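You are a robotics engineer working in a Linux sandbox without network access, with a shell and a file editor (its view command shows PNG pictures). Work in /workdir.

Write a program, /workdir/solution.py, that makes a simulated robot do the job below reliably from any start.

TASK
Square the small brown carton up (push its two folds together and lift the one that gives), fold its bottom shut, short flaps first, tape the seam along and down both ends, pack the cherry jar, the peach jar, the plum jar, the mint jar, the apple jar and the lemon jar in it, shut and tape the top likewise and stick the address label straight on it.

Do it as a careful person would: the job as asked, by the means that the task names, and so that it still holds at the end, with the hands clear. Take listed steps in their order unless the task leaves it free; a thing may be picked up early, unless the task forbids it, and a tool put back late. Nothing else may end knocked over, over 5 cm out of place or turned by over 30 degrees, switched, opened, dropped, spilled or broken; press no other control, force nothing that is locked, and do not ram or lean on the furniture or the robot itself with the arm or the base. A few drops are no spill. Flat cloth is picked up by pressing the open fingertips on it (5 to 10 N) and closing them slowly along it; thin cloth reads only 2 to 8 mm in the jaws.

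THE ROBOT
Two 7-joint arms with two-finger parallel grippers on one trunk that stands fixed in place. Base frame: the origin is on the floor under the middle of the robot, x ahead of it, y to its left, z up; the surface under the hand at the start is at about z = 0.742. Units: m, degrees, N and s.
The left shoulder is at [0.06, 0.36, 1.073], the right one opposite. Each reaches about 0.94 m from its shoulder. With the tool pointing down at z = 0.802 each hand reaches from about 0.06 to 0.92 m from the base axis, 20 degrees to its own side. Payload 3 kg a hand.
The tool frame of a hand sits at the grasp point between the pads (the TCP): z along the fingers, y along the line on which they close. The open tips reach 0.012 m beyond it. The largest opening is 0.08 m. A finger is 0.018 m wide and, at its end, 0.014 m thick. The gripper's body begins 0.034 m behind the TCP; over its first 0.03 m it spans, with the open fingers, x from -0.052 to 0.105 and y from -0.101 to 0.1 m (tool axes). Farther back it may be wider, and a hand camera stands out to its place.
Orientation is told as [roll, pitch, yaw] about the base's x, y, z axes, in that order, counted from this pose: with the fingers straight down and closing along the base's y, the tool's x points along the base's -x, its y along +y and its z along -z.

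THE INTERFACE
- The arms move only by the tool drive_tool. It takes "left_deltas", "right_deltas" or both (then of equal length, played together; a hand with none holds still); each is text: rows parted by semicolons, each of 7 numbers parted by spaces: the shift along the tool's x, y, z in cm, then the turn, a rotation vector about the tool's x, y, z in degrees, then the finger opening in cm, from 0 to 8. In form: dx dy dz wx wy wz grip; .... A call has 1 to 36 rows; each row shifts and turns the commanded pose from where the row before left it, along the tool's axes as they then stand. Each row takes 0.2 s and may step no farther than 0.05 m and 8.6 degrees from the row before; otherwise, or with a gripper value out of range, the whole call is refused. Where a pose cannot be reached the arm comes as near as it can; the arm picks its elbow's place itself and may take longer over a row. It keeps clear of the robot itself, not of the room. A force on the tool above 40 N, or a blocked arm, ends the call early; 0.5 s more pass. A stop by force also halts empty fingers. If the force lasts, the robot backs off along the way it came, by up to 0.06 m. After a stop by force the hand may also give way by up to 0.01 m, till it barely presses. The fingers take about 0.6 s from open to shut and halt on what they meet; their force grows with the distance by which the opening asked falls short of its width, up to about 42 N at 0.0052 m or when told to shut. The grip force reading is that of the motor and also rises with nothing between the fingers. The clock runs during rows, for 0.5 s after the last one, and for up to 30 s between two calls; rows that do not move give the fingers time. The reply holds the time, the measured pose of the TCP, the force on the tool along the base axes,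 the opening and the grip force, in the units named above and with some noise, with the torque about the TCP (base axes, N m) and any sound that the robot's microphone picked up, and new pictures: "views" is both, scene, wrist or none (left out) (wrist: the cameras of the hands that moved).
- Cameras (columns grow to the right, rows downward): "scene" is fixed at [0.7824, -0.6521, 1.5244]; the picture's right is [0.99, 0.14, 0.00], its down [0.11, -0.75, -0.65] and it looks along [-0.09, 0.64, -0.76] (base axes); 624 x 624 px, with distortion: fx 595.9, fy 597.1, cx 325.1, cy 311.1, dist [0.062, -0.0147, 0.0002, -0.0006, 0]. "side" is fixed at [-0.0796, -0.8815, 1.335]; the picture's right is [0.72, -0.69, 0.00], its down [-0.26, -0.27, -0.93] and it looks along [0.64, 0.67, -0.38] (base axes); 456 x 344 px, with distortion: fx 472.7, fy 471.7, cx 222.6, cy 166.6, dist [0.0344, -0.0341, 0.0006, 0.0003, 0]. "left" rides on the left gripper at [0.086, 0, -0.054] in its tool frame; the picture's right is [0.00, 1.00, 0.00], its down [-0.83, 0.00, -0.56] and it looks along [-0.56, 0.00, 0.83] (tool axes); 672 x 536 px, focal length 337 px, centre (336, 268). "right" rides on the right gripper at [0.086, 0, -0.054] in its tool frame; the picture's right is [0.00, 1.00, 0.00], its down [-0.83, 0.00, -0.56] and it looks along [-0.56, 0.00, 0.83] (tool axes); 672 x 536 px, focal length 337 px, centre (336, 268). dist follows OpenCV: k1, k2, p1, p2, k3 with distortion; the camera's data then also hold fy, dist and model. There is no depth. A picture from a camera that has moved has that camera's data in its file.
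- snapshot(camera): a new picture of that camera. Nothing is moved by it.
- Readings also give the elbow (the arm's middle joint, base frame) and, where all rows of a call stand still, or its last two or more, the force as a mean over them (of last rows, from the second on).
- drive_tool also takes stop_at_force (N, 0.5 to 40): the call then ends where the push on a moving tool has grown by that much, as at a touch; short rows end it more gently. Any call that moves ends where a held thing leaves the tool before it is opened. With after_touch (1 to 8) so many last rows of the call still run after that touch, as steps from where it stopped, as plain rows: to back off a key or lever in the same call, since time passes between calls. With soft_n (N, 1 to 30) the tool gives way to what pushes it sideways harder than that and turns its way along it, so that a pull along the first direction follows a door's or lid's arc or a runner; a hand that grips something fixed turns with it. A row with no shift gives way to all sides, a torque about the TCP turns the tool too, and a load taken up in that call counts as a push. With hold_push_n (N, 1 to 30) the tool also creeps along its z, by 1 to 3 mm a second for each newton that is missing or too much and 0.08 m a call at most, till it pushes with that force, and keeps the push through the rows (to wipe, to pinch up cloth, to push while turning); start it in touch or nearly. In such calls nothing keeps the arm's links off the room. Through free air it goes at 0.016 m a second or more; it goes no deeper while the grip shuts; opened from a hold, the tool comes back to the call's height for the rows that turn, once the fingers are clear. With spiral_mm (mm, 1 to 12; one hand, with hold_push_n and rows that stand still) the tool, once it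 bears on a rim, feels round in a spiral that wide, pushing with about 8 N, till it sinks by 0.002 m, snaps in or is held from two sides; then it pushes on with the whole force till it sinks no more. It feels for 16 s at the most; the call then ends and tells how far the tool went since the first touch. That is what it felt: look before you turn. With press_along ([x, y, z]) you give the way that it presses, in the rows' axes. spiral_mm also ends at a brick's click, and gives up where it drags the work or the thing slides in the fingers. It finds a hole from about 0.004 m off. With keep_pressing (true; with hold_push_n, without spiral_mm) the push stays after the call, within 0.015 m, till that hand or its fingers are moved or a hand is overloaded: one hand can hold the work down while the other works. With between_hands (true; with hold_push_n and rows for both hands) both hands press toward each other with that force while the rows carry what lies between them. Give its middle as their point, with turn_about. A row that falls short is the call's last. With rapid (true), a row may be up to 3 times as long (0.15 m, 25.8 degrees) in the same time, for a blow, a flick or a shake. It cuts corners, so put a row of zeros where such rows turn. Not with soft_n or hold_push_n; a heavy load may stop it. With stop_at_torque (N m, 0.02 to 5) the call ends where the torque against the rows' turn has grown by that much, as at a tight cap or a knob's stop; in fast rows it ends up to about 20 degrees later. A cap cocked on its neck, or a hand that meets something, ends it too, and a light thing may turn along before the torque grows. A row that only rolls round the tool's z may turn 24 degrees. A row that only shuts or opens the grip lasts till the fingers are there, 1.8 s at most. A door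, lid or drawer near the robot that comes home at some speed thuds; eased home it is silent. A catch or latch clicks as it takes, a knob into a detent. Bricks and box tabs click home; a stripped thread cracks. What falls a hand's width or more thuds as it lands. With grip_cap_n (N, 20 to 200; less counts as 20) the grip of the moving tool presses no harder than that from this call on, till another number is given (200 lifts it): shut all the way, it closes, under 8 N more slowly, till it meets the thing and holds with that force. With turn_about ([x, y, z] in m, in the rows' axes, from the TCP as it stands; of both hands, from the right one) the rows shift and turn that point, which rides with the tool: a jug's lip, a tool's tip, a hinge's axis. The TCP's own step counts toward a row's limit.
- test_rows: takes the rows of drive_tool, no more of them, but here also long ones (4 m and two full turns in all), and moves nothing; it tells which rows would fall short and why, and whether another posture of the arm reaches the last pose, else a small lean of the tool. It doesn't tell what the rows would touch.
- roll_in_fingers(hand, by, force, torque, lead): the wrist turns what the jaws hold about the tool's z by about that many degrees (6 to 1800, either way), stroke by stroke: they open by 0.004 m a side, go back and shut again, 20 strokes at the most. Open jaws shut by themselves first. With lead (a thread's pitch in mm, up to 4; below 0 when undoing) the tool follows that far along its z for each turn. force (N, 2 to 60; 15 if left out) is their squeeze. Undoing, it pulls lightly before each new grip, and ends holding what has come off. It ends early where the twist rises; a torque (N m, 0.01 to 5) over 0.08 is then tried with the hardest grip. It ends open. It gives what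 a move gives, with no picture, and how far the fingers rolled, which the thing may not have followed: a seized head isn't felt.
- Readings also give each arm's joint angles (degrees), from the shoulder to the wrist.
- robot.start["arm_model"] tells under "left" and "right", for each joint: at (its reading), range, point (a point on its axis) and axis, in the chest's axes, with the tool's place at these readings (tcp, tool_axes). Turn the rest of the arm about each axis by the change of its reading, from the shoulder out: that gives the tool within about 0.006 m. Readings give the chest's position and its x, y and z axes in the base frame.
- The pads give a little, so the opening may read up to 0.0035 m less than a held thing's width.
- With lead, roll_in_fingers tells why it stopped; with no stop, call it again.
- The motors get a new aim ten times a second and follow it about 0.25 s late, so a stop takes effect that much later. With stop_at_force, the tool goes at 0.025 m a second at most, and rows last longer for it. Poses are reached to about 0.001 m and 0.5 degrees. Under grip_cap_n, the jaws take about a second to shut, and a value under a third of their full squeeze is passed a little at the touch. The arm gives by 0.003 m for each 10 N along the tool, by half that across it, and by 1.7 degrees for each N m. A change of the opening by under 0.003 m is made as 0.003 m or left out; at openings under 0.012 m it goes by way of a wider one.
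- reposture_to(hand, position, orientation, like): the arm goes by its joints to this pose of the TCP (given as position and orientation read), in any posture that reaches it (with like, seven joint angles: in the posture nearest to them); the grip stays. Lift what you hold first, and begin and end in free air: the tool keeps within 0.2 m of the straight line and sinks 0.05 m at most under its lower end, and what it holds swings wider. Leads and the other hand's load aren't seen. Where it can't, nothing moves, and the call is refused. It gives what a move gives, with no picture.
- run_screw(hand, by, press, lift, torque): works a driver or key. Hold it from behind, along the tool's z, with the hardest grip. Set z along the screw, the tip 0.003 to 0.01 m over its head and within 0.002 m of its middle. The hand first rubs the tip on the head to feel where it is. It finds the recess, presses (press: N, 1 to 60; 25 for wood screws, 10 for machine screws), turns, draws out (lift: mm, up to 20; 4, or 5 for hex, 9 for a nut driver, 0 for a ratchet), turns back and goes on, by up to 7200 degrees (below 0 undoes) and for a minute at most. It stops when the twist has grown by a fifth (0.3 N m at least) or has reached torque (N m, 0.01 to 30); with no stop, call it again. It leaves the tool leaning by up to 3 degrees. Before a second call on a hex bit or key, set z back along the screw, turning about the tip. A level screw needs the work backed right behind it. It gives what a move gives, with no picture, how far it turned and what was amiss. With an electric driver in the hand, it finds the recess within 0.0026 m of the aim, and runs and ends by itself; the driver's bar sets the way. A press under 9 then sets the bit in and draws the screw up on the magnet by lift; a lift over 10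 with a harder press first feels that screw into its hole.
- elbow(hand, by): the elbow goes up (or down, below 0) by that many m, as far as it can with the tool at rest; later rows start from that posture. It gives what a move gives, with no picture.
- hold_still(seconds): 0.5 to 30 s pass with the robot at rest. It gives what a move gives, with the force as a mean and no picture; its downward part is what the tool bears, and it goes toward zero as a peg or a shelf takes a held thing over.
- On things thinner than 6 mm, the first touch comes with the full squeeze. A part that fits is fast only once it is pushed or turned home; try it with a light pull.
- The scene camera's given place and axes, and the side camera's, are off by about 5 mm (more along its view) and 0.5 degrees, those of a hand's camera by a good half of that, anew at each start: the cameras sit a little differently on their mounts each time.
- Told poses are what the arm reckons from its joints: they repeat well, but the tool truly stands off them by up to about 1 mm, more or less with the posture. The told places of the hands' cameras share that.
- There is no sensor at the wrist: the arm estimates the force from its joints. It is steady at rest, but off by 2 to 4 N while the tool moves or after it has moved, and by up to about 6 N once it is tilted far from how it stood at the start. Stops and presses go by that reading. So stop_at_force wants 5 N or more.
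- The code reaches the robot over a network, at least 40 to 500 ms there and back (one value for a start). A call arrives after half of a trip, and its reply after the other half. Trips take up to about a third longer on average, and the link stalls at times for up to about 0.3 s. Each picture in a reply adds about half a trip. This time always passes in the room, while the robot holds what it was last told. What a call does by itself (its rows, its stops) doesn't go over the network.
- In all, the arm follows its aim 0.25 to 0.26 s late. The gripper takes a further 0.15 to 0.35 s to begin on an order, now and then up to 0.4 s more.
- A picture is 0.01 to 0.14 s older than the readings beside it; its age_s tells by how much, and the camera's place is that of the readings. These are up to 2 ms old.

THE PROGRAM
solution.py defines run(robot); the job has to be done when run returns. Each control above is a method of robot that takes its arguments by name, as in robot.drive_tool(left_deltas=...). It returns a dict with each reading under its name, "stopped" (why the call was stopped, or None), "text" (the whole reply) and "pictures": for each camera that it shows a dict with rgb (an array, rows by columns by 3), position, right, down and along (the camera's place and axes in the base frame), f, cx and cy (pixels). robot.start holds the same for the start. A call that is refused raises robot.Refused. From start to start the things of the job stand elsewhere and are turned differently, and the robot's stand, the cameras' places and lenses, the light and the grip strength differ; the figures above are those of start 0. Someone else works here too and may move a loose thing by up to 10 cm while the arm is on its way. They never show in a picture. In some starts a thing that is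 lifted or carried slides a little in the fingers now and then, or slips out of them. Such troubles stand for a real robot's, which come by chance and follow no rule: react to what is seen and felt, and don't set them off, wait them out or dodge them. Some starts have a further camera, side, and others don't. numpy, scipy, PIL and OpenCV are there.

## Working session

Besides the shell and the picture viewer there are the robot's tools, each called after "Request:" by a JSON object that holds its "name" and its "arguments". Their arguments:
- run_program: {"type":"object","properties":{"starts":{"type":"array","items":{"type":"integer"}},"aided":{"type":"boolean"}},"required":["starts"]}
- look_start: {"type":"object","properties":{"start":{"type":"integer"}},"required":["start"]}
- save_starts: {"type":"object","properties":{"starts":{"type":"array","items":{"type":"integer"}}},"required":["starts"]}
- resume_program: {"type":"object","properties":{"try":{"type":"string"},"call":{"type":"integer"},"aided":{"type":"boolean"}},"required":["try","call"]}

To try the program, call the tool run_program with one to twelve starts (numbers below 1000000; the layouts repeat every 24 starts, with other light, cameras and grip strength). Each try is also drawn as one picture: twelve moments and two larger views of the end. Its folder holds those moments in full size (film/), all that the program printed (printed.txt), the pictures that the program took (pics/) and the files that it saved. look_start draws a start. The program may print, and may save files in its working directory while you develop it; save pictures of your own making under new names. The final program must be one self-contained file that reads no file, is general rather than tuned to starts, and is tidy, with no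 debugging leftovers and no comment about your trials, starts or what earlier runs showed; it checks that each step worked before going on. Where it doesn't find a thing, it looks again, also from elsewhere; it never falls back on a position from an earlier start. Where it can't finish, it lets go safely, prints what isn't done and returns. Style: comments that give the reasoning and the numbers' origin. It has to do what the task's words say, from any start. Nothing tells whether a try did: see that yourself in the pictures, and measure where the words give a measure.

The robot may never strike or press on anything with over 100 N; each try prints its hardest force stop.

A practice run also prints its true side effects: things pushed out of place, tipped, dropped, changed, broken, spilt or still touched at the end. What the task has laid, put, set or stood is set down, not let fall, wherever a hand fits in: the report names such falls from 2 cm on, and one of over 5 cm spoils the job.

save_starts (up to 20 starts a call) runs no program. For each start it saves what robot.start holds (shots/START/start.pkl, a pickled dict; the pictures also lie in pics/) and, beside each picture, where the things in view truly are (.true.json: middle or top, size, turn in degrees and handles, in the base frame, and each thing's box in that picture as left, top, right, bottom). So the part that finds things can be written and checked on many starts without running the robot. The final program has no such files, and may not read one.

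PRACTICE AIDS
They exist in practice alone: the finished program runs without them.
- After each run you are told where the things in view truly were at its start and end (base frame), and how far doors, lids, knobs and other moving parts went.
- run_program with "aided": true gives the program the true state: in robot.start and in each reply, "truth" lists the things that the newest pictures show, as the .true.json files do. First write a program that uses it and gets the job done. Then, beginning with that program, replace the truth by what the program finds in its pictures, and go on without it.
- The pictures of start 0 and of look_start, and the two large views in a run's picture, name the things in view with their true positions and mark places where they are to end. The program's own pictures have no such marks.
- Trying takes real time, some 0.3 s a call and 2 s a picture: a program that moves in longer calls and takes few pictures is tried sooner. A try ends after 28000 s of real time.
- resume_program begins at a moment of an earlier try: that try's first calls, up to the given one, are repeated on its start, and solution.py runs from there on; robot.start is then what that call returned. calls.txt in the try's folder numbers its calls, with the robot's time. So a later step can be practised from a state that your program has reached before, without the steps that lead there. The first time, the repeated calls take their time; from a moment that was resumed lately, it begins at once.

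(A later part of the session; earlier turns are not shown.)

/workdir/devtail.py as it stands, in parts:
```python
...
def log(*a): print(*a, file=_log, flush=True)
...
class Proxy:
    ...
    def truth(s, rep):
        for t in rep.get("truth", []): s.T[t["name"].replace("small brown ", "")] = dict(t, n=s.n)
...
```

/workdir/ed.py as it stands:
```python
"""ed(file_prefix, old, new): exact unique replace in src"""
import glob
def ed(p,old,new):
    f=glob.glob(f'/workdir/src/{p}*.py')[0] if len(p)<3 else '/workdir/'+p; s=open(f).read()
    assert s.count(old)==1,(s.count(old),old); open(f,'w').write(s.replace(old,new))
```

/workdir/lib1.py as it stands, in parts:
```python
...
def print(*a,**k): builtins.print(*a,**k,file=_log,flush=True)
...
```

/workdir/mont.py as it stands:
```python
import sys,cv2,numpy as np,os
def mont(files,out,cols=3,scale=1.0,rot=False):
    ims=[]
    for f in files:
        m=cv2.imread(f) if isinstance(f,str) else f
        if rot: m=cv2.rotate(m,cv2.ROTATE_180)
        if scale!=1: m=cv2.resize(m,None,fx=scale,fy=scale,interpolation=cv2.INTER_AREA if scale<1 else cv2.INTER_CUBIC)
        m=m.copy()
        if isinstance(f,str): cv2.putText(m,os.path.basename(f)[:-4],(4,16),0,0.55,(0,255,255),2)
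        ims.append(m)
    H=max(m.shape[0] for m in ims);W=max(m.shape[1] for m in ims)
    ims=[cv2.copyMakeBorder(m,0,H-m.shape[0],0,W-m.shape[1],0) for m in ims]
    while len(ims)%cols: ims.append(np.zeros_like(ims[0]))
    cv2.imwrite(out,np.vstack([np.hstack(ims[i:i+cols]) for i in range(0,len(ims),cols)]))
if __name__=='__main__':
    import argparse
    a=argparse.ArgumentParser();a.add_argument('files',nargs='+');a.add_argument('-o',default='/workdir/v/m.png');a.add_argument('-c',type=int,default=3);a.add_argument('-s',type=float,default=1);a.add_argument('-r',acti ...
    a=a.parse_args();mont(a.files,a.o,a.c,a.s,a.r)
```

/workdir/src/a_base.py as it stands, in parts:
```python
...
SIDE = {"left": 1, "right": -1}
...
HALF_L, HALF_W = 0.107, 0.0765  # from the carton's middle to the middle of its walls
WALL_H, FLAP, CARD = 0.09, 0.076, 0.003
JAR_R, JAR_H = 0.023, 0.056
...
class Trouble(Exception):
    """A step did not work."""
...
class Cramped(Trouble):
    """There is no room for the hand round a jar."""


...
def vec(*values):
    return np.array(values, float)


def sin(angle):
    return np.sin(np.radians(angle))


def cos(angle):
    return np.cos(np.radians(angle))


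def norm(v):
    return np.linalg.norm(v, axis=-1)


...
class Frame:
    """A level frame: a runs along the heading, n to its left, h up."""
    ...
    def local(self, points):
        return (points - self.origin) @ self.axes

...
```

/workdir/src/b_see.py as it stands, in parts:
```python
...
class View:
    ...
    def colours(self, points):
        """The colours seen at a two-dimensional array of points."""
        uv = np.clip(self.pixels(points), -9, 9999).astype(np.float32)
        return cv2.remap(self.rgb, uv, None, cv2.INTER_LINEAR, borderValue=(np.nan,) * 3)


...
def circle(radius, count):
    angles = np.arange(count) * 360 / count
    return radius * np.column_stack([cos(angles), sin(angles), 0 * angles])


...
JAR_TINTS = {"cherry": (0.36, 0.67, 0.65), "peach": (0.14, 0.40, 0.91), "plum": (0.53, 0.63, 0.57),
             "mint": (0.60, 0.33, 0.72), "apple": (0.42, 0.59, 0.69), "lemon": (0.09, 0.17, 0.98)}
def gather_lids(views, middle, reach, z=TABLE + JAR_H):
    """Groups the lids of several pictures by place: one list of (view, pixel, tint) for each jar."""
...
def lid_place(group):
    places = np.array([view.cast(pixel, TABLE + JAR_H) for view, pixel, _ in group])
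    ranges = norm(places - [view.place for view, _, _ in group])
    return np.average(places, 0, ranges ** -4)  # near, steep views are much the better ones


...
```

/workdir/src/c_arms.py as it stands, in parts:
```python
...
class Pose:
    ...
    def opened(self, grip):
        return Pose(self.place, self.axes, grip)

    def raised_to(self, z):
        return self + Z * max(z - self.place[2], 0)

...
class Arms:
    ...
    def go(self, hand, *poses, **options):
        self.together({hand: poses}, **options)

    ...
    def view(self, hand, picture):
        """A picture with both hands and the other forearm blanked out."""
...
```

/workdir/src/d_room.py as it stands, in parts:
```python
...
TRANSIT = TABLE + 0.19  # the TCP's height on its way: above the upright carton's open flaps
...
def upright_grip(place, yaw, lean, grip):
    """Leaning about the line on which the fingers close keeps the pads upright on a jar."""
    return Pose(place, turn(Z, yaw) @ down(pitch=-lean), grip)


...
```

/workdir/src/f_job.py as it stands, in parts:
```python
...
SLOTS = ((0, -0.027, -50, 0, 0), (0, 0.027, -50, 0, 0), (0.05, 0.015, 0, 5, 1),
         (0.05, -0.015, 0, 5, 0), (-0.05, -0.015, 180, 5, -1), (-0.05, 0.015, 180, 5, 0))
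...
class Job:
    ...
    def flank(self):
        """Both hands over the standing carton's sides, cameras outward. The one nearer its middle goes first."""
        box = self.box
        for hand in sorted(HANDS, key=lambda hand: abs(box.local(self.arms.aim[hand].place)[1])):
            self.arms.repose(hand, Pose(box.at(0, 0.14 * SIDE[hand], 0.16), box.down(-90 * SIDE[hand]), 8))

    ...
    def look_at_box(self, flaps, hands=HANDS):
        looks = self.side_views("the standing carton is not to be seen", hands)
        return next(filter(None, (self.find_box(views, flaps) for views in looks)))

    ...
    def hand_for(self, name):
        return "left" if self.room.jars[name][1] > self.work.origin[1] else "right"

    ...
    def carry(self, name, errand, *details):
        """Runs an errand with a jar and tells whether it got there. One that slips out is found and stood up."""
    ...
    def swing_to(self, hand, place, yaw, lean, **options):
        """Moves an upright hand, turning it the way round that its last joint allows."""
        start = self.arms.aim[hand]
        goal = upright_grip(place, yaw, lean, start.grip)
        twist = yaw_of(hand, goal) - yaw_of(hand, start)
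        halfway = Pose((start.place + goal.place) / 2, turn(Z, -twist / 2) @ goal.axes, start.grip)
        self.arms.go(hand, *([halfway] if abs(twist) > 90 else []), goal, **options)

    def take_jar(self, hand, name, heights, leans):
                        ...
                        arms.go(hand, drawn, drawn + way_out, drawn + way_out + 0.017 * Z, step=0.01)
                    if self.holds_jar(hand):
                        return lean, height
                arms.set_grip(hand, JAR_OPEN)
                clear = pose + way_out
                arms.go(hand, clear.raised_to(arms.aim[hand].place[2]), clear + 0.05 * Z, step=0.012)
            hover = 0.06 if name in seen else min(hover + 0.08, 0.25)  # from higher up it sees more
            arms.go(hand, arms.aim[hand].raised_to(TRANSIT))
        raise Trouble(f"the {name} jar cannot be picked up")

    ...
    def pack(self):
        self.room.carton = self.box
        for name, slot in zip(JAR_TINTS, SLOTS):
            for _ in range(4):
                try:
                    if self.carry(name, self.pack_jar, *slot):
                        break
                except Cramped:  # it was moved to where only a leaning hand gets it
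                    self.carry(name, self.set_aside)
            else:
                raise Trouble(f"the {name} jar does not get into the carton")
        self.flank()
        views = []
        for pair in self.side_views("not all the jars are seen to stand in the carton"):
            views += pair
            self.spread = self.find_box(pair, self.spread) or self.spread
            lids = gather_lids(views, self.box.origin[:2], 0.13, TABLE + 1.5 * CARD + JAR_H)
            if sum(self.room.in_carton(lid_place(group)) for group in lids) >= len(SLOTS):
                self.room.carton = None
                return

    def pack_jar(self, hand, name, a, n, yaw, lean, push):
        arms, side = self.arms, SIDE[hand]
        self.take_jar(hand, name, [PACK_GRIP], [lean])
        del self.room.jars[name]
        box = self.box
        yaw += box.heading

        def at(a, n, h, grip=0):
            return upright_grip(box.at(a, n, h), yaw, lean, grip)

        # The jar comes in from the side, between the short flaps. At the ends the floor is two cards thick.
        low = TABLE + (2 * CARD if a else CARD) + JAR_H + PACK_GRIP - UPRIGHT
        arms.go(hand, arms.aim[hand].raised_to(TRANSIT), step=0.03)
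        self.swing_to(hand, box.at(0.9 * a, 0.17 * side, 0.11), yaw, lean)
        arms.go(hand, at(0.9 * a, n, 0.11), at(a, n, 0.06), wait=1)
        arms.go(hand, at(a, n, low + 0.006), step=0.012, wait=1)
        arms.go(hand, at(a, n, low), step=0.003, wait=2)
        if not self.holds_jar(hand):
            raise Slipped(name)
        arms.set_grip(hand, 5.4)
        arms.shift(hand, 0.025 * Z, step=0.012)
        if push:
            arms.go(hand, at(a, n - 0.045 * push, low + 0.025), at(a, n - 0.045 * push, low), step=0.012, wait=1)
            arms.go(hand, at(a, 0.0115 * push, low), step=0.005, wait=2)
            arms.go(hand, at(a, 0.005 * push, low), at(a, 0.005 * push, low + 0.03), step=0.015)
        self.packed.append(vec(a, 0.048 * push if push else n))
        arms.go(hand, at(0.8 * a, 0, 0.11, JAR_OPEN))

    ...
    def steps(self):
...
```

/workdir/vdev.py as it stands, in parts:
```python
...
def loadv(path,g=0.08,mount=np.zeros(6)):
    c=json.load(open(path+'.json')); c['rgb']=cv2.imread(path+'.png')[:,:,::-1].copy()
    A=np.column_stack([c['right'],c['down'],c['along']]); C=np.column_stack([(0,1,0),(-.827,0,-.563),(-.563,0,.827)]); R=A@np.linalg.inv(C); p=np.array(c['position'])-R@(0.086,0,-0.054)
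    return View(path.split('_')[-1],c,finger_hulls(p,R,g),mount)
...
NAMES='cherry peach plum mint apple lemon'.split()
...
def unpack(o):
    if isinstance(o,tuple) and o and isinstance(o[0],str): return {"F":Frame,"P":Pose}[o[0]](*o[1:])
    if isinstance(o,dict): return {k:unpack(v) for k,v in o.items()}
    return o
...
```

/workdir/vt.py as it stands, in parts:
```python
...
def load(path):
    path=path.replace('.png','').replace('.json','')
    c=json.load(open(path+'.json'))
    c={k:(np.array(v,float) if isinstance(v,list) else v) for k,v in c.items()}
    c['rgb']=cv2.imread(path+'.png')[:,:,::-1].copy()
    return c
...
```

```bash
cd /workdir && sed -n 1,62p src/b_see.py; cat > v/nm2.py <<'E'
from vdev import *
D=[]
for d in sorted(glob.glob('runs/08[359]_start*')):
    s=int(d.split('start')[-1])
    fs=[f[:-4] for f in sorted(glob.glob(d+'/pics/*t.png'))][:8]
    if len(fs)<8: continue
    T=pickle.load(open(glob.glob(f'runs/051_start{s%24}')[0]+'/truth.pkl','rb'))
    D.append((s,fs,T))
print(len(D),type(D[0][2]),str(D[0][2])[:300])
E
python3 - < v/nm2.py
```

```text
# ---------------------------------------------------------------- seeing

class View:
    """A hand camera's picture. Pixels that show the robot's hands are NaN."""

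    def __init__(self, hand, picture, hiding, mount):
        self.hand, self.focal = hand, picture["f"]
        self.centre = vec(picture["cx"], picture["cy"])
        self.told_place = np.array(picture["position"], float)
        self.told_axes = np.column_stack([picture["right"], picture["down"], picture["along"]])
        self.remount(mount)
        self.rgb = picture["rgb"].astype(np.float32)
        hidden = np.zeros(self.rgb.shape[:2], np.uint8)
        for corners in hiding:
            corners = corners[(corners - self.place) @ self.axes[:, 2] > 0.02]
            if len(corners) > 2:
                cv2.fillConvexPoly(hidden, cv2.convexHull(self.pixels(corners).astype(np.int32)), 1)
        self.rgb[hidden > 0] = np.nan

    def remount(self, mount):
        """mount: how the camera truly sits against its told place, a shift and a turn in its own axes."""
        self.place = self.told_place + self.told_axes @ mount[:3]
        self.axes = self.told_axes @ Rotation.from_rotvec(mount[3:], degrees=True).as_matrix()

    def pixels(self, points):
        rays = (points - self.place) @ self.axes
        return self.centre + self.focal * rays[..., :2] / np.maximum(rays[..., 2:], 1e-3)

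    def cast(self, pixel, z):
        ray = self.axes @ np.append((pixel - self.centre) / self.focal, 1.0)
        return self.place + ray * (z - self.place[2]) / ray[2]

    def colours(self, points):
        """The colours seen at a two-dimensional array of points."""
        uv = np.clip(self.pixels(points), -9, 9999).astype(np.float32)
        return cv2.remap(self.rgb, uv, None, cv2.INTER_LINEAR, borderValue=(np.nan,) * 3)


def level_grid(middle, reach, z, step):
    xs, ys = (np.arange(c - r, c + r, step) for c, r in zip(middle, np.broadcast_to(reach, 2)))
    return np.stack([*np.meshgrid(xs, ys, indexing="ij"), np.full((len(xs), len(ys)), z)], -1)


def circle(radius, count):
    angles = np.arange(count) * 360 / count
    return radius * np.column_stack([cos(angles), sin(angles), 0 * angles])


# Each of these rises where the named thing begins, whatever the exposure and the colour cast.

def cardness(rgb):
    """Card is brighter and yellower than wood, and yellower than glare."""
    return (2 * rgb[..., 1] - 0.7 * rgb[..., 0] - rgb[..., 2]) / 60


def redness(rgb):
    return 4 * (rgb[..., 0] + rgb[..., 2] - 2 * rgb[..., 1]) / (rgb.sum(-1) + 60)


def greyness(rgb):Traceback (most recent call last):
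  File "<stdin>", line 7, in <module>
IndexError: list index out of range
```

```bash
cd /workdir && ls -d runs/051_* | sed 's/.*start//' | sort -n | tr '\n' ' '; cat > v/nm2.py <<'E'
from vdev import *
TR={int(d.split('start')[-1])%24:pickle.load(open(d+'/truth.pkl','rb')) for d in glob.glob('runs/051_start*')}
def pos(T):
    if isinstance(T,dict) and 'cherry jar' in T: return {n:np.array(T[n+' jar']['centre'][:2]) for n in NAMES}
    raise Exception(str(T)[:400])
def body(view,place):
    away=place-view.place; b=np.degrees(np.arctan2(-away[1],-away[0]))
    P=np.array([[place+JAR_R*vec(cos(b+t),sin(b+t),0)-d*Z for t in range(-50,51,10)] for d in (0.022,0.03,0.038,0.046)])
    return view.colours(P).reshape(-1,3), norm(away[:2])/-away[2]
out=[]
for d in sorted(glob.glob('runs/08[359]_start*'))+sorted(glob.glob('runs/051_start*')):
    s=int(d.split('start')[-1])
    fs=[f[:-4] for f in sorted(glob.glob(d+'/pics/*t.png'))][:8]
    if len(fs)<8: continue
    P=pos(TR[s%24]); V=[loadv(f) for f in fs]; mid=np.mean([p[1] for p in P.values()])
    G=gather_lids(V,(0.76,mid),(0.25,0.55))
    for g in G:
        p=lid_place(g); n=min(P,key=lambda n:norm(P[n]-p[:2]))
        if norm(P[n]-p[:2])<0.02: out.append((s,n,[t for _,_,t in g],[body(v,p) for v,_,_ in g]))
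pickle.dump(out,open('v/nm.pkl','wb')); print(len(out))
E
time python3 - < v/nm2.py
```

```text
24 25 26 27 28 29 30 31 32 33 34 35 Traceback (most recent call last):
  File "<stdin>", line 15, in <module>
KeyError: 12

real	0m0.398s
user	0m0.550s
sys	0m0.032s
```

```bash
cd /workdir && python3 - <<'E'
s=open('v/nm2.py').read()
s=s.replace("P=pos(TR[s%24])","P={n:p[:2] for n,p in unpack(pickle.load(open(f'v/lay{s%24}.pkl','rb')))['room']['jars'].items()}")
open('v/nm2.py','w').write(s)
E
time python3 - < v/nm2.py; cat > v/nm3.py <<'E'
from vdev import *
R=pickle.load(open('v/nm.pkl','rb'))
def feat(bs):
    c=np.vstack([c for c,sl in bs]); c=c[~np.isnan(c).any(1)]
    sat=(c.max(1)-c.min(1))/(c.max(1)+20); c=c[sat>=np.median(sat)]
    c=c+4; return np.median(c/c.sum(1,keepdims=True),0), np.median(c.sum(1))
for n in NAMES:
    F=np.array([feat(r[3])[0] for r in R if r[1]==n]); T=np.array([sum(r[2])/norm(sum(r[2])) for r in R if r[1]==n])
    print(n,len(F),'body',np.median(F,0).round(2),F.min(0).round(2),F.max(0).round(2),' ring',np.median(T,0).round(2),T.min(0).round(2),T.max(0).round(2))
E
python3 - < v/nm3.py
```

```text
216
cherry 36 body [0.66 0.2  0.13] [0.59 0.13 0.11] [0.75 0.25 0.17]  ring [0.34 0.67 0.66] [0.19 0.64 0.63] [0.44 0.71 0.72]
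peach 36 body [0.6  0.3  0.09] [0.54 0.24 0.05] [0.71 0.33 0.15]  ring [0.13 0.38 0.91] [0.05 0.04 0.86] [0.17 0.48 1.  ]
plum 36 body [0.54 0.23 0.22] [0.44 0.16 0.16] [0.6  0.31 0.31]  ring [0.53 0.63 0.57] [0.46 0.61 0.49] [0.56 0.74 0.63]
mint 36 body [0.36 0.5  0.14] [0.29 0.34 0.11] [0.53 0.55 0.2 ]  ring [0.59 0.3  0.74] [0.51 0.18 0.65] [0.74 0.43 0.84]
apple 36 body [0.6  0.29 0.11] [0.49 0.26 0.09] [0.64 0.33 0.18]  ring [0.4  0.58 0.71] [0.32 0.56 0.65] [0.49 0.6  0.76]
lemon 36 body [0.51 0.4  0.08] [0.43 0.37 0.06] [0.56 0.43 0.14]  ring [0.08 0.15 0.98] [0.02 0.03 0.97] [0.14 0.22 1.  ]
real	0m24.293s
user	0m31.520s
sys	0m3.267s
```

```bash
cd /workdir && python3 - <<'E'
from ed import ed
ed('b','''             "mint": (0.60, 0.33, 0.72), "apple": (0.42, 0.59, 0.69), "lemon": (0.09, 0.17, 0.98)}
''','''             "mint": (0.60, 0.33, 0.72), "apple": (0.42, 0.59, 0.69), "lemon": (0.09, 0.17, 0.98)}
# In a bright picture the orange ring looks yellow. The share of green in the jam's colour still tells them apart.
JAM_GREEN = {"cherry": 0.2, "peach": 0.3, "plum": 0.23, "mint": 0.5, "apple": 0.29, "lemon": 0.4}
''')
ed('b','''def name_jars(groups, names, places=None):
    """Gives each name the group whose ring has the best fitting tint, and which is near its old place."""
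''','''def jam_green(group):
    """The paler half of what the cameras see of a jar's side is its label and gleam, and is left out."""
    ring, depths = lid_place(group) + circle(JAR_R, 36), vec(0.022, 0.03, 0.038, 0.046)[:, None, None]
    seen = [view.colours(ring[np.argsort(norm(ring - view.place))[:11]] - depths * Z) for view, _, _ in group]
    rgb = np.reshape(seen, (-1, 3)) + 4
    paleness = rgb.min(1) / rgb.max(1)
    return np.median((rgb[:, 1] / rgb.sum(1))[paleness <= np.nanmedian(paleness)])


def name_jars(groups, names, places=None):
    """Gives each name the group whose ring and jam have the best fitting colours, and which is near its old place."""
''')
ed('b','''    cost += [0.5 / len(group) for group in groups]  # a lid''','''    greens = np.subtract.outer([JAM_GREEN[name] for name in names], [jam_green(group) for group in groups])
    cost += 2 * np.nan_to_num(abs(greens), nan=0.05)
    cost += [0.5 / len(group) for group in groups]  # a lid''')
E
cat > v/nm4.py <<'E'
from vdev import *
import itertools
_l=linear_sum_assignment; last={}
def linear_sum_assignment(c): last['c']=c; return _l(c)
name_jars.__globals__['linear_sum_assignment']=linear_sum_assignment
for d in sorted(glob.glob('runs/08[359]_start*'))+sorted(glob.glob('runs/051_start*')):
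    s=int(d.split('start')[-1])
    fs=[f[:-4] for f in sorted(glob.glob(d+'/pics/*t.png'))][:8]
    if len(fs)<8: continue
    P={n:p[:2] for n,p in unpack(pickle.load(open(f'v/lay{s%24}.pkl','rb')))['room']['jars'].items()}
    V=[loadv(f) for f in fs]; G=gather_lids(V,(0.76,np.mean([p[1] for p in P.values()])),(0.25,0.55)); N=name_jars(G,NAMES)
    c=last['c']; r,k=_l(c); m=[]
    for i in r:
        c2=c.copy(); c2[i,k[i]]=9; m.append(c2[_l(c2)].sum()-c[r,k].sum())
    ok=all(norm(lid_place(N[n])[:2]-P[n])<0.02 for n in NAMES)
    print(s,'' if ok else 'WRONG','%s %.2f'%(NAMES[np.argmin(m)][:3],min(m)),end='; ')
E
python3 - < v/nm4.py
```

```text
108  plu 0.24; 109  che 0.41; 110  che 0.36; 111  che 0.28; 112  app 0.41; 113  plu 0.34; 114  plu 0.36; 115  che 0.32; 116  che 0.39; 117  che 0.42; 118  plu 0.41; 119  plu 0.25; 120  che 0.29; 121  plu 0.40; 122  plu 0.35; 123  che 0.38; 124  plu 0.31; 125  plu 0.28; 126  che 0.47; 127  che 0.21; 128  plu 0.22; 129  che 0.42; 130  che 0.37; 131  che 0.40; 132  plu 0.31; 133  che 0.44; 134  che 0.37; 135  che 0.40; 136  che 0.39; 137  plu 0.34; 138  che 0.37; 139  che 0.36; 140  che 0.43; 141  che 0.37; 142  pea 0.27; 143  plu 0.14; 
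```

```bash
cd /workdir && python3 - <<'E'
from ed import ed
ed('f','''        for name, slot in zip(JAR_TINTS, SLOTS):
            for _ in range(4):
                try:
                    if self.carry(name, self.pack_jar, *slot):
                        break
                except Cramped:  # it was moved to where only a leaning hand gets it
                    self.carry(name, self.set_aside)
            else:
                raise Trouble(f"the {name} jar does not get into the carton")
        self.flank()
''','''        for name, slot in zip(JAR_TINTS, SLOTS):
            hand = self.hand_for(name)
            self.get_in(name, slot)
            self.shove_carton(hand, 0)
        self.flank()
''')
ed('f','''    def pack_jar(self, hand''','''    def get_in(self, name, slot):
        for _ in range(5):
            with suppress(Cramped):
                if self.carry(name, self.pack_jar, *slot):
                    return
                continue
            try:  # it was moved to where only a leaning hand gets it,
                self.carry(name, self.set_aside)
            except Cramped:  # or under a flap, so the carton gives way by a flap's width
                self.shove_carton(self.hand_for(name), -FLAP * SIDE[self.hand_for(name)])
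        raise Trouble(f"the {name} jar does not get into the carton")

    def shove_carton(self, hand, offset):
        """Draws the open carton along by the inside of a long wall, till it stands that far left of its work place."""
        arms, box = self.arms, self.box
        way, yaw = offset - self.work.local(box.origin)[1], box.heading + SLOTS[0][2]
        if abs(way) > 0.025:
            wall = np.sign(way) * (HALF_W - 0.019)  # less half the shut fingers
            arms.go(hand, arms.aim[hand].raised_to(TRANSIT).opened(0))
            self.swing_to(hand, box.at(0, 0, 0.11), yaw, 0)
            path = (0, -0.005), (wall, -0.005), (wall + way, -0.005), (way, 0.01), (way, 0.11)
            arms.go(hand, *[upright_grip(box.at(0, n, h), yaw, 0, 0) for n, h in path], step=0.008)
            self.box = Frame(*box.at(0, way)[:2], box.heading, box.origin[2])
            self.flank()
            self.spread = self.look_at_box(self.spread)
            self.room.carton = self.box

    def pack_jar(self, hand''')
ed('f','''raise Trouble(f"the {name} jar cannot be picked up")''','''raise Cramped(f"the {name} jar cannot be picked up")''')
ed('a','''"""There is no room for the hand round a jar."""''','''"""The hand does not get at a jar."""''')
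E
cat > exp_shove.py <<'E'
_gi=Job.get_in
def gi(self,name,slot):
    hand=self.hand_for(name)
    if name in ("peach","mint","lemon"):
        log("== SHOVE",name); self.shove_carton(hand,-FLAP*SIDE[hand])
    _gi(self,name,slot)
Job.get_in=gi
for k in (8,9): log("== STEP",k); job.steps()[k][1]()
raise Trouble("done")
E
grep -n "EXP\|exp" devtail.py mk | head; EXP=exp_shove.py ./mk 7 083_start116:7 083_start109:7
```

```text
devtail.py:83:        if EXP: exec(EXP, dict(globals(), job=job, arms=job.arms, P=P, src=src if RESUME else None))
mk:2:"""mk final | mk LAST [folder:step ...]   env: TRACE, LETGO, EXP=file"""
mk:7:    src+=open('/workdir/devtail.py').read()+f'\nLAST={int(sys.argv[1])}\nRESUME={res}\nLET_GO={bool(E.get("LETGO"))}\nTRACE={E.get("TRACE","")!r}\nEXP={open(E["EXP"]).read() if "EXP" in E else ""!r}\n'
('083_start116', 7) resume call 246
('083_start109', 7) resume call 240
```

Request:
{"name": "resume_program", "arguments": {"try": "083_start116", "call": 246, "aided": true}}

```text
start 116: the program ran to its end; ended at 462 s after 12 calls; force stops 1, the hardest at 52 N; side effects: gift carton back top is still touched; gift cherry is still touched; picture: runs/090_start116/film.png
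truly, at the start (base frame, m): cherry jar middle [0.628, 0.261, 0.77], turned 161.0 degrees; small brown carton inside top [0.679, 0.086, 0.82], turned -97.0 degrees; peach jar middle [0.729, 0.295, 0.77], turned -90.0 degrees; plum jar middle [0.823, 0.292, 0.77], turned -84.0 degrees; mint jar middle [0.674, -0.364, 0.77], turned 160.0 degrees; apple jar middle [0.633, -0.207, 0.77], turned 70.0 degrees; lemon jar middle [0.755, -0.215, 0.77], turned -62.0 degrees; address label middle [0.757, -0.335, 0.817], turned -90.0 degrees; label feeder middle [0.783, -0.335, 0.779], turned -90.0 degrees; small brown carton right bottom flap middle [0.618, -0.088, 0.746], turned to -0.0 degrees (shut 90.0, open 0.0); small brown carton right wall middle [0.697, -0.098, 0.746], turned to 2.0 degrees (shut 90.0, open 0.0); small brown carton back bottom flap middle [0.618, -0.058, 0.753], turned to 0.0 degrees (shut 90.0, open 0.0); small brown carton back wall middle [0.701, -0.068, 0.753], turned to 178.0 degrees (shut 90.0, open 0.0); small brown carton right top flap middle [0.777, -0.107, 0.746], turned to -0.0 degrees (shut 90.0, open 0.0); small brown carton left bottom flap middle [0.643, 0.121, 0.75], turned to 0.0 degrees (shut 90.0, open 0.0); small brown carton back top flap middle [0.784, -0.078, 0.753], turned to 0.0 degrees (shut 90.0, open 0.0)
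truly, at the end (base frame, m): small brown carton middle [0.693, -0.175, 0.789], turned -158.0 degrees; cherry jar middle [0.625, -0.01, 0.888], turned 179.0 degrees; small brown carton inside top [0.665, -0.104, 0.75], turned -158.0 degrees; peach jar middle [0.59, 0.302, 0.77], turned -128.0 degrees; plum jar middle [0.823, 0.292, 0.77], turned -84.0 degrees; mint jar middle [0.674, -0.364, 0.77], turned 160.0 degrees; apple jar middle [0.59, -0.238, 0.77], turned 68.0 degrees; lemon jar middle [0.755, -0.215, 0.77], turned -62.0 degrees; address label middle [0.757, -0.335, 0.817], turned -90.0 degrees; small brown carton back top flap middle [0.637, -0.035, 0.873], turned to 3.6 degrees (shut 90.0, open 0.0); small brown carton back wall middle [0.636, -0.033, 0.789], turned to 89.9 degrees (shut 90.0, open 0.0); small brown carton left top flap middle [0.764, -0.064, 0.869], turned to -1.0 degrees (shut 90.0, open 0.0); small brown carton right top flap middle [0.566, -0.144, 0.869], turned to 0.6 degrees (shut 90.0, open 0.0); small brown carton front top flap middle [0.693, -0.175, 0.873], turned to 1.4 degrees (shut 90.0, open 0.0); small brown carton back bottom flap middle [0.65, -0.068, 0.744], turned to 90.2 degrees (shut 90.0, open 0.0); small brown carton left wall middle [0.764, -0.064, 0.789], turned to 90.1 degrees (shut 90.0, open 0.0)
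truly, parts that move: small brown carton right bottom flap turns from 90 (shut) to 0 (open) degrees: -0 at the start, -0 to 109 on the way, 89.9 at the end; small brown carton right wall turns from 90 (shut) to 0 (open) degrees: 2 at the start, 2 to 135 on the way, 90.1 at the end; small brown carton back bottom flap turns from 90 (shut) to 0 (open) degrees: 0 at the start, -148.9 to 90.3 on the way, 90.2 at the end; small brown carton back wall turns from 90 (shut) to 0 (open) degrees: 178 at the start, 45 to 178 on the way, 89.9 at the end; small brown carton right top flap turns from 90 (shut) to 0 (open) degrees: -0 at the start, -0 to 0.7 on the way, 0.6 at the end; small brown carton left bottom flap turns from 90 (shut) to 0 (open) degrees: 0 at the start, 0 to 109.5 on the way, 89.9 at the end; small brown carton back top flap turns from 90 (shut) to 0 (open) degrees: 0 at the start, -1.9 to 6.4 on the way, 3.6 at the end; small brown carton left wall turns from 90 (shut) to 0 (open) degrees: 2 at the start, 2 to 135 on the way, 90.1 at the end
```

```bash
cd /workdir && EXP=exp_shove.py ./mk 7 083_start116:8 083_start109:8
```

```text
('083_start116', 8) resume call 259
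('083_start109', 8) resume call 253
```

Request:
{"name": "resume_program", "arguments": {"try": "083_start116", "call": 259, "aided": true}}

```text
start 116: the program ran to its end; ended at 603 s after 77 calls; force stops 0; side effects: none; picture: runs/091_start116/film.png
truly, at the start (base frame, m): cherry jar middle [0.628, 0.261, 0.77], turned 161.0 degrees; small brown carton inside top [0.679, 0.086, 0.82], turned -97.0 degrees; peach jar middle [0.729, 0.295, 0.77], turned -90.0 degrees; plum jar middle [0.823, 0.292, 0.77], turned -84.0 degrees; mint jar middle [0.674, -0.364, 0.77], turned 160.0 degrees; apple jar middle [0.633, -0.207, 0.77], turned 70.0 degrees; lemon jar middle [0.755, -0.215, 0.77], turned -62.0 degrees; address label middle [0.757, -0.335, 0.817], turned -90.0 degrees; label feeder middle [0.783, -0.335, 0.779], turned -90.0 degrees; small brown carton right bottom flap middle [0.618, -0.088, 0.746], turned to -0.0 degrees (shut 90.0, open 0.0); small brown carton right wall middle [0.697, -0.098, 0.746], turned to 2.0 degrees (shut 90.0, open 0.0); small brown carton back bottom flap middle [0.618, -0.058, 0.753], turned to 0.0 degrees (shut 90.0, open 0.0); small brown carton back wall middle [0.701, -0.068, 0.753], turned to 178.0 degrees (shut 90.0, open 0.0); small brown carton right top flap middle [0.777, -0.107, 0.746], turned to -0.0 degrees (shut 90.0, open 0.0); small brown carton left bottom flap middle [0.643, 0.121, 0.75], turned to 0.0 degrees (shut 90.0, open 0.0); small brown carton back top flap middle [0.784, -0.078, 0.753], turned to 0.0 degrees (shut 90.0, open 0.0)
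truly, at the end (base frame, m): small brown carton middle [0.639, -0.057, 0.789], turned -160.0 degrees; cherry jar middle [0.622, -0.009, 0.774], turned -167.0 degrees; small brown carton inside top [0.613, 0.015, 0.75], turned -160.0 degrees; peach jar middle [0.603, 0.04, 0.774], turned -152.0 degrees; plum jar middle [0.644, 0.076, 0.777], turned -58.0 degrees; mint jar middle [0.674, -0.364, 0.77], turned 160.0 degrees; apple jar middle [0.59, -0.238, 0.77], turned 68.0 degrees; lemon jar middle [0.755, -0.215, 0.77], turned -62.0 degrees; address label middle [0.757, -0.335, 0.817], turned -90.0 degrees; small brown carton left top flap middle [0.714, 0.052, 0.869], turned to -1.0 degrees (shut 90.0, open 0.0); small brown carton front top flap middle [0.652, -0.092, 0.841], turned to -81.5 degrees (shut 90.0, open 0.0); small brown carton back top flap middle [0.574, 0.123, 0.84], turned to -82.5 degrees (shut 90.0, open 0.0); small brown carton right top flap middle [0.513, -0.021, 0.869], turned to 0.6 degrees (shut 90.0, open 0.0); small brown carton left wall middle [0.713, 0.052, 0.789], turned to 90.1 degrees (shut 90.0, open 0.0); small brown carton back wall middle [0.587, 0.088, 0.789], turned to 89.9 degrees (shut 90.0, open 0.0); small brown carton left bottom flap middle [0.677, 0.039, 0.748], turned to 89.8 degrees (shut 90.0, open 0.0)
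truly, parts that move: small brown carton right bottom flap turns from 90 (shut) to 0 (open) degrees: -0 at the start, -0 to 89.9 on the way, 89.8 at the end; small brown carton right wall turns from 90 (shut) to 0 (open) degrees: 2 at the start, 2 to 90.1 on the way, 90.1 at the end; small brown carton back bottom flap turns from 90 (shut) to 0 (open) degrees: 0 at the start, 0 to 90.2 on the way, 90.1 at the end; small brown carton back wall turns from 90 (shut) to 0 (open) degrees: 178 at the start, 89.9 to 178 on the way, 89.9 at the end; small brown carton right top flap turns from 90 (shut) to 0 (open) degrees: -0 at the start, -0 to 0.6 on the way, 0.6 at the end; small brown carton left bottom flap turns from 90 (shut) to 0 (open) degrees: 0 at the start, 0 to 89.9 on the way, 89.8 at the end; small brown carton back top flap turns from 90 (shut) to 0 (open) degrees: 0 at the start, -149.8 to 0.3 on the way, -82.5 at the end; small brown carton left top flap turns from 90 (shut) to 0 (open) degrees: -1 at the start, -1 to -1 on the way, -1 at the end
```

```bash
cd /workdir && grep -E "SHOVE|shove_carton|TROUBLE|LOC|FIT|ctn|STOP" runs/091_start116/log.txt | cut -c1-170 | tail -32; tail -5 runs/091_start116/log.txt | cut -c1-200
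```

```text
== SHOVE peach
277 shove_carton:1724  |l 0.616,0.023,0.945 lag 0.4,0.7,0.0 F -0,-1,-1 g0.0/16 q41,26,-11,103,6,52,-2 
279 shove_carton:1727  |l 0.654,-0.084,0.835 lag -0.2,0.3,-0.3 F -1,-1,-1 g0.0/16 q42,51,-8,76,8,53,3 
280 shove_carton:1727  |l 0.642,-0.051,0.945 lag 0.2,0.3,0.0 F 0,-2,0 g0.0/16 q43,36,-10,85,7,59,1 
  LOC find_box:1068 top_outline 0.6395 -0.0483 21.0 [-79.3 -80.4  -0.8] share 0.66
      TRUTH box 0.6380 -0.0470 0.7890 psi 20.8 age 5 ctn [0.665, -0.119, 0.789] y-159.0 t90 babo 90 bawa 90 rito 1 bato -82 lewa 90 leto -1 frto -82
304 shove_carton:1724  |l 0.639,-0.049,0.944 lag -0.2,-0.3,-0.2 F -1,-2,0 g0.0/20 q36,36,-1,86,1,58,6 
306 shove_carton:1727  |l 0.600,0.053,0.835 lag -0.3,0.1,-0.4 F -1,-1,-0 g0.0/19 q32,32,-2,111,2,37,-1 
307 shove_carton:1727  |l 0.613,0.020,0.944 lag -0.3,0.1,-0.5 F -1,-2,-1 g0.0/20 q33,25,-2,103,1,52,2 
  LOC find_box:1068 top_outline 0.6138 0.0139 20.3 [-79.4 -80.3  -0.8] share 0.68
      TRUTH box 0.6125 0.0155 0.7890 psi 20.0 age 5 ctn [0.639, -0.057, 0.789] y-160.0 t90 bawa 90 rito 1 bato -82 lewa 90 leto -1 frbo 90 frto -81
== SHOVE mint
334 shove_carton:1724  |r 0.520,-0.360,1.070 lag 0.0,0.3,-0.1 F 1,1,-1 g0.0/2 q0,-15,-0,135,0,60,-0 
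== TROUBLE right hand out of reach, approached as far as the arm can: row 8 (row 8: the arm would meet the other arm; sho ['<module>:8', 'pack:1694', 'gi:5', 'shove_carto
    TRUTH box 0.6125 0.0155 0.7890 psi 20.0 age 20 ctn [0.639, -0.057, 0.789] y-160.0 t90 bawa 90 rito 1 lebo 90 bato -82 lewa 90 leto -1 frto -82
334 shove_carton:1724  |r 0.520,-0.360,1.070 lag 0.0,0.3,-0.1 F 1,1,-1 g0.0/2 q0,-15,-0,135,0,60,-0 
335 swing_to:1224  |r 0.581,-0.117,0.989 lag -33.2,-131.2,44.6 F -1,0,-1 g0.0/2 q11,10,14,119,-3,52,46 right hand out of reach, approached as far as the arm can: row 8 (row 8: the arm would meet the o
== TROUBLE right hand out of reach, approached as far as the arm can: row 8 (row 8: the arm would meet the other arm; sho ['<module>:8', 'pack:1694', 'gi:5', 'shove_carton:1725', 'swing_to:1224', 'go:
    TRUTH box 0.6125 0.0155 0.7890 psi 20.0 age 20 ctn [0.639, -0.057, 0.789] y-160.0 t90 bawa 90 rito 1 lebo 90 bato -82 lewa 90 leto -1 frto -82
    cherr 0.622,-0.009,0.774 peach 0.603,0.040,0.774 plum  0.644,0.076,0.777 mint  0.674,-0.364,0.770 apple 0.590,-0.238,0.770 lemon 0.755,-0.215,0.770 addre 0.757,-0.335,0.817 y-90.0 t0 red t 0.680,0
```

```bash
cd /workdir && sed -i 's/log("== SHOVE",name); /log("== SHOVE",name); self.withdraw(other(hand)); /' exp_shove.py && EXP=exp_shove.py ./mk 7 083_start116:8 083_start109:8
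```

```text
('083_start116', 8) resume call 259
('083_start109', 8) resume call 253
```

Request:
{"name": "resume_program", "arguments": {"try": "083_start109", "call": 253, "aided": true}}

```text
start 109: the program ran to its end; ended at 879 s after 222 calls; force stops 0; side effects: gift carton back top is still touched; gift carton front top is still touched; picture: runs/092_start109/film.png
truly, at the start (base frame, m): small brown carton middle [0.701, 0.035, 0.744], turned -79.0 degrees; cherry jar middle [0.632, 0.224, 0.77], turned 98.0 degrees; small brown carton inside top [0.663, 0.028, 0.82], turned -79.0 degrees; peach jar middle [0.735, 0.199, 0.77], turned -99.0 degrees; plum jar middle [0.849, 0.211, 0.77], turned -92.0 degrees; mint jar middle [0.652, -0.319, 0.77], turned 21.0 degrees; apple jar middle [0.614, -0.41, 0.77], turned -122.0 degrees; lemon jar middle [0.577, -0.25, 0.77], turned -69.0 degrees; address label middle [0.846, -0.38, 0.817], turned -102.0 degrees; small brown carton left bottom flap middle [0.617, 0.049, 0.75], turned to 0.0 degrees (shut 90.0, open 0.0); small brown carton left wall middle [0.696, 0.065, 0.75], turned to 2.0 degrees (shut 90.0, open 0.0); small brown carton front bottom flap middle [0.619, 0.019, 0.744], turned to 0.0 degrees (shut 90.0, open 0.0); small brown carton left top flap middle [0.774, 0.08, 0.75], turned to 0.0 degrees (shut 90.0, open 0.0); small brown carton back bottom flap middle [0.648, -0.128, 0.753], turned to 0.0 degrees (shut 90.0, open 0.0); small brown carton front top flap middle [0.784, 0.051, 0.744], turned to 0.0 degrees (shut 90.0, open 0.0); red tape gun middle [0.849, 0.326, 0.771], turned -1.0 degrees
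truly, at the end (base frame, m): small brown carton middle [0.602, -0.058, 0.789], turned -160.0 degrees; cherry jar middle [0.581, -0.011, 0.773], turned 118.0 degrees; small brown carton inside top [0.575, 0.014, 0.75], turned -160.0 degrees; peach jar middle [0.564, 0.037, 0.773], turned -114.0 degrees; plum jar middle [0.603, 0.079, 0.777], turned 32.0 degrees; mint jar middle [0.627, 0.017, 0.777], turned 37.0 degrees; apple jar middle [0.544, -0.051, 0.777], turned 77.0 degrees; lemon jar middle [0.523, 0.011, 0.777], turned 122.0 degrees; address label middle [0.846, -0.38, 0.817], turned -102.0 degrees; small brown carton left top flap middle [0.64, 0.038, 0.831], turned to 90.0 degrees (shut 90.0, open 0.0); small brown carton front top flap middle [0.589, -0.022, 0.835], turned to 90.3 degrees (shut 90.0, open 0.0); small brown carton back top flap middle [0.562, 0.051, 0.835], turned to 90.3 degrees (shut 90.0, open 0.0); small brown carton right top flap middle [0.511, -0.009, 0.831], turned to 90.0 degrees (shut 90.0, open 0.0); small brown carton left wall middle [0.675, 0.052, 0.789], turned to 90.0 degrees (shut 90.0, open 0.0); small brown carton back wall middle [0.549, 0.087, 0.789], turned to 90.0 degrees (shut 90.0, open 0.0); small brown carton left bottom flap middle [0.64, 0.038, 0.747], turned to 89.7 degrees (shut 90.0, open 0.0)
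truly, parts that move: small brown carton left bottom flap turns from 90 (shut) to 0 (open) degrees: 0 at the start, 0 to 110.2 on the way, 89.7 at the end; small brown carton left wall turns from 90 (shut) to 0 (open) degrees: 2 at the start, 2 to 135 on the way, 90 at the end; small brown carton front bottom flap turns from 90 (shut) to 0 (open) degrees: 0 at the start, -147.4 to 90.3 on the way, 90 at the end; small brown carton left top flap turns from 90 (shut) to 0 (open) degrees: 0 at the start, -1.4 to 101.9 on the way, 90 at the end; small brown carton back bottom flap turns from 90 (shut) to 0 (open) degrees: 0 at the start, -150.9 to 90.3 on the way, 90 at the end; small brown carton front top flap turns from 90 (shut) to 0 (open) degrees: 0 at the start, -148.5 to 90.3 on the way, 90.3 at the end; small brown carton back wall turns from 90 (shut) to 0 (open) degrees: 178 at the start, 45 to 178 on the way, 90 at the end; small brown carton back top flap turns from 90 (shut) to 0 (open) degrees: 0 at the start, -149.3 to 90.3 on the way, 90.3 at the end
```

```bash
cd /workdir && grep -E "SHOVE|STEP|TROUBLE|TRUTH|STOP" runs/092_start109/log.txt | cut -c1-60; grep -E "shove_carton:1727" runs/092_start109/log.txt | cut -c1-100 | head -20
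```

```text
== STEP 8
== SHOVE peach
      TRUTH box 0.6350 -0.0485 0.7890 psi 22.2 age 5 ctn [0.
      TRUTH box 0.6110 0.0145 0.7890 psi 23.4 age 5 ctn [0.6
== SHOVE mint
      TRUTH box 0.5710 0.0790 0.7890 psi 15.2 age 4 ctn [0.5
      TRUTH box 0.5795 0.0140 0.7890 psi 21.9 age 5 ctn [0.6
== SHOVE lemon
      TRUTH box 0.5520 0.0750 0.7890 psi 20.8 age 5 ctn [0.5
      TRUTH box 0.5750 0.0115 0.7890 psi 21.8 age 0 ctn [0.6
      TRUTH box 0.5750 0.0115 0.7890 psi 21.8 age 6 ctn [0.6
== STEP 9
      TRUTH box 0.5760 0.0105 0.7890 psi 20.6 age 4 ctn [0.6
      TRUTH box 0.5760 0.0105 0.7890 psi 20.6 age 7 ctn [0.6
      TRUTH box 0.5750 0.0145 0.7890 psi 20.6 age 4 ctn [0.6
== TROUBLE done ['<module>:9']
    TRUTH box 0.5750 0.0145 0.7890 psi 20.6 age 5 ctn [0.602
275 shove_carton:1727  |l 0.649,-0.085,0.835 lag 0.2,0.2,-0.3 F 0,0,-1 g0.0/34 q33,50,6,77,-5,52,9 
276 shove_carton:1727  |l 0.637,-0.051,0.945 lag 0.3,0.8,0.2 F 0,-2,-1 g0.0/34 q30,36,6,86,-4,58,7 
302 shove_carton:1727  |l 0.593,0.051,0.835 lag -0.1,0.1,-0.2 F 0,0,-1 g0.0/34 q30,31,-0,112,0,37,2 
303 shove_carton:1727  |l 0.607,0.018,0.945 lag 0.3,0.4,0.0 F -1,0,-1 g0.0/34 q32,24,0,104,-0,51,4 
334 shove_carton:1727  |r 0.560,0.128,0.833 lag 0.2,0.0,-0.1 F -2,-0,-1 g0.0/34 q34,44,12,90,-11,47,
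335 shove_carton:1727  |r 0.577,0.087,0.944 lag 0.1,-0.6,-0.2 F -0,1,-2 g0.0/34 q29,32,14,93,-9,56,7
361 shove_carton:1727  |r 0.596,-0.016,0.837 lag 0.0,-0.4,-0.5 F -1,-2,0 g0.0/34 q48,35,-16,107,14,4
362 shove_carton:1727  |r 0.589,0.012,0.944 lag -0.1,-0.2,-0.4 F -2,0,-0 g0.0/34 q51,26,-17,104,10,5
393 shove_carton:1727  |r 0.538,0.113,0.835 lag -0.6,0.7,-0.6 F -2,-0,0 g0.0/34 q56,40,-13,98,13,43,
394 shove_carton:1727  |r 0.552,0.080,0.944 lag -0.5,0.5,-0.6 F -2,-0,-0 g0.0/34 q55,28,-15,100,9,53
428 shove_carton:1727  |r 0.590,-0.027,0.835 lag 1.1,-0.2,-0.5 F -1,-1,-1 g0.0/31 q50,34,-18,110,16,
429 shove_carton:1727  |r 0.577,0.006,0.944 lag 1.0,-0.6,-0.8 F -2,1,-1 g0.0/31 q54,24,-20,107,11,51
```

```bash
cd /workdir && python3 - <<'E'
s=open('src/f_job.py').read()
a=s.index('    def shove_carton(self'); b=s.index('    def pack_jar(self')
s=s[:a]+'''    def shove_carton(self, hand, offset):
        """Draws the open carton by the inside of a long wall along the table's edge, to that far left of its place."""
        arms, box = self.arms, self.box
        way, yaw = vec(*(self.work.origin + offset * Y - box.origin)[:2], 0), box.heading + SLOTS[0][2]
        if abs(way[1]) > 0.025:
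            middle = box.at(0, 0, -0.005)
            wall = middle + np.sign(way[1]) * (HALF_W - 0.019) * box.left  # less half the shut fingers
            path = middle, wall, wall + way, middle + way + 0.015 * Z, middle + way + 0.115 * Z
            arms.go(hand, arms.aim[hand].raised_to(TRANSIT).opened(0))
            self.swing_to(hand, middle + 0.115 * Z, yaw, 0)
            arms.go(hand, *[upright_grip(place, yaw, 0, 0) for place in path], step=0.008)
            self.box = Frame(*(box.origin + way)[:2], box.heading, box.origin[2])
            self.flank()
            self.spread = self.look_at_box(self.spread)
            self.room.carton = self.box

'''+s[b:]
open('src/f_job.py','w').write(s)
E
sed -i 's/for k in (8,9)/for k in (8,)/' exp_shove.py; awk 'length>120' src/*.py; EXP=exp_shove.py ./mk 7 083_start116:8 083_start109:8
```

```text
('083_start116', 8) resume call 259
('083_start109', 8) resume call 253
```

Request:
{"name": "resume_program", "arguments": {"try": "083_start109", "call": 253, "aided": true}}

```text
start 109: the program ran to its end; ended at 675 s after 124 calls; force stops 0; side effects: none; picture: runs/093_start109/film.png
truly, at the start (base frame, m): small brown carton middle [0.701, 0.035, 0.744], turned -79.0 degrees; cherry jar middle [0.632, 0.224, 0.77], turned 98.0 degrees; small brown carton inside top [0.663, 0.028, 0.82], turned -79.0 degrees; peach jar middle [0.735, 0.199, 0.77], turned -99.0 degrees; plum jar middle [0.849, 0.211, 0.77], turned -92.0 degrees; mint jar middle [0.652, -0.319, 0.77], turned 21.0 degrees; apple jar middle [0.614, -0.41, 0.77], turned -122.0 degrees; lemon jar middle [0.577, -0.25, 0.77], turned -69.0 degrees; address label middle [0.846, -0.38, 0.817], turned -102.0 degrees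; small brown carton left bottom flap middle [0.617, 0.049, 0.75], turned to 0.0 degrees (shut 90.0, open 0.0); small brown carton left wall middle [0.696, 0.065, 0.75], turned to 2.0 degrees (shut 90.0, open 0.0); small brown carton front bottom flap middle [0.619, 0.019, 0.744], turned to 0.0 degrees (shut 90.0, open 0.0); small brown carton left top flap middle [0.774, 0.08, 0.75], turned to 0.0 degrees (shut 90.0, open 0.0); small brown carton back bottom flap middle [0.648, -0.128, 0.753], turned to 0.0 degrees (shut 90.0, open 0.0); small brown carton front top flap middle [0.784, 0.051, 0.744], turned to 0.0 degrees (shut 90.0, open 0.0); red tape gun middle [0.849, 0.326, 0.771], turned -1.0 degrees
truly, at the end (base frame, m): small brown carton middle [0.637, -0.041, 0.789], turned -151.0 degrees; cherry jar middle [0.61, 0.001, 0.774], turned 126.0 degrees; small brown carton inside top [0.6, 0.026, 0.75], turned -151.0 degrees; peach jar middle [0.586, 0.049, 0.774], turned -106.0 degrees; plum jar middle [0.618, 0.093, 0.777], turned 41.0 degrees; mint jar middle [0.652, 0.038, 0.777], turned 47.0 degrees; apple jar middle [0.614, -0.41, 0.77], turned -122.0 degrees; lemon jar middle [0.577, -0.25, 0.77], turned -69.0 degrees; address label middle [0.846, -0.38, 0.817], turned -102.0 degrees; small brown carton left top flap middle [0.694, 0.078, 0.869], turned to -1.4 degrees (shut 90.0, open 0.0); small brown carton front top flap middle [0.656, -0.075, 0.84], turned to -82.0 degrees (shut 90.0, open 0.0); small brown carton back top flap middle [0.544, 0.126, 0.84], turned to -82.3 degrees (shut 90.0, open 0.0); small brown carton right top flap middle [0.507, -0.026, 0.869], turned to 0.8 degrees (shut 90.0, open 0.0); small brown carton left wall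 middle [0.693, 0.078, 0.789], turned to 90.0 degrees (shut 90.0, open 0.0); small brown carton back wall middle [0.563, 0.093, 0.789], turned to 90.0 degrees (shut 90.0, open 0.0); small brown carton right wall middle [0.507, -0.026, 0.789], turned to 90.0 degrees (shut 90.0, open 0.0)
truly, parts that move: small brown carton left bottom flap turns from 90 (shut) to 0 (open) degrees: 0 at the start, 0 to 89.9 on the way, 89.8 at the end; small brown carton left wall turns from 90 (shut) to 0 (open) degrees: 2 at the start, 2 to 90 on the way, 90 at the end; small brown carton front bottom flap turns from 90 (shut) to 0 (open) degrees: 0 at the start, 0 to 90.2 on the way, 90.1 at the end; small brown carton left top flap turns from 90 (shut) to 0 (open) degrees: 0 at the start, -2.6 to 0 on the way, -1.4 at the end; small brown carton back bottom flap turns from 90 (shut) to 0 (open) degrees: 0 at the start, 0 to 90.2 on the way, 90.1 at the end; small brown carton front top flap turns from 90 (shut) to 0 (open) degrees: 0 at the start, -84.2 to 0 on the way, -82 at the end; small brown carton back top flap turns from 90 (shut) to 0 (open) degrees: -82.6 at the start, -82.6 to -82.3 on the way, -82.3 at the end; small brown carton back wall turns from 90 (shut) to 0 (open) degrees: 90 at the start, 90 to 90 on the way, 90 at the end
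```

```bash
cd /workdir && grep -E "SHOVE|STEP|TROUBLE|TRUTH|STOP" runs/093_start109/log.txt | cut -c1-60; ./mk 11
```

```text
== STEP 8
== SHOVE peach
      TRUTH box 0.6215 -0.0495 0.7890 psi 14.4 age 5 ctn [0.
      TRUTH box 0.6110 0.0150 0.7890 psi 13.5 age 5 ctn [0.6
== SHOVE mint
      TRUTH box 0.5915 0.0900 0.7890 psi -3.8 age 0 ctn [0.5
      TRUTH box 0.6000 0.0260 0.7890 psi 29.2 age 0 ctn [0.6
      TRUTH box 0.6000 0.0260 0.7890 psi 29.2 age 0 ctn [0.6
      TRUTH box 0.6000 0.0260 0.7890 psi 29.2 age 0 ctn [0.6
== TROUBLE the standing carton is not to be seen ['<module>:
    TRUTH box 0.6000 0.0260 0.7890 psi 29.2 age 0 ctn [0.637
```

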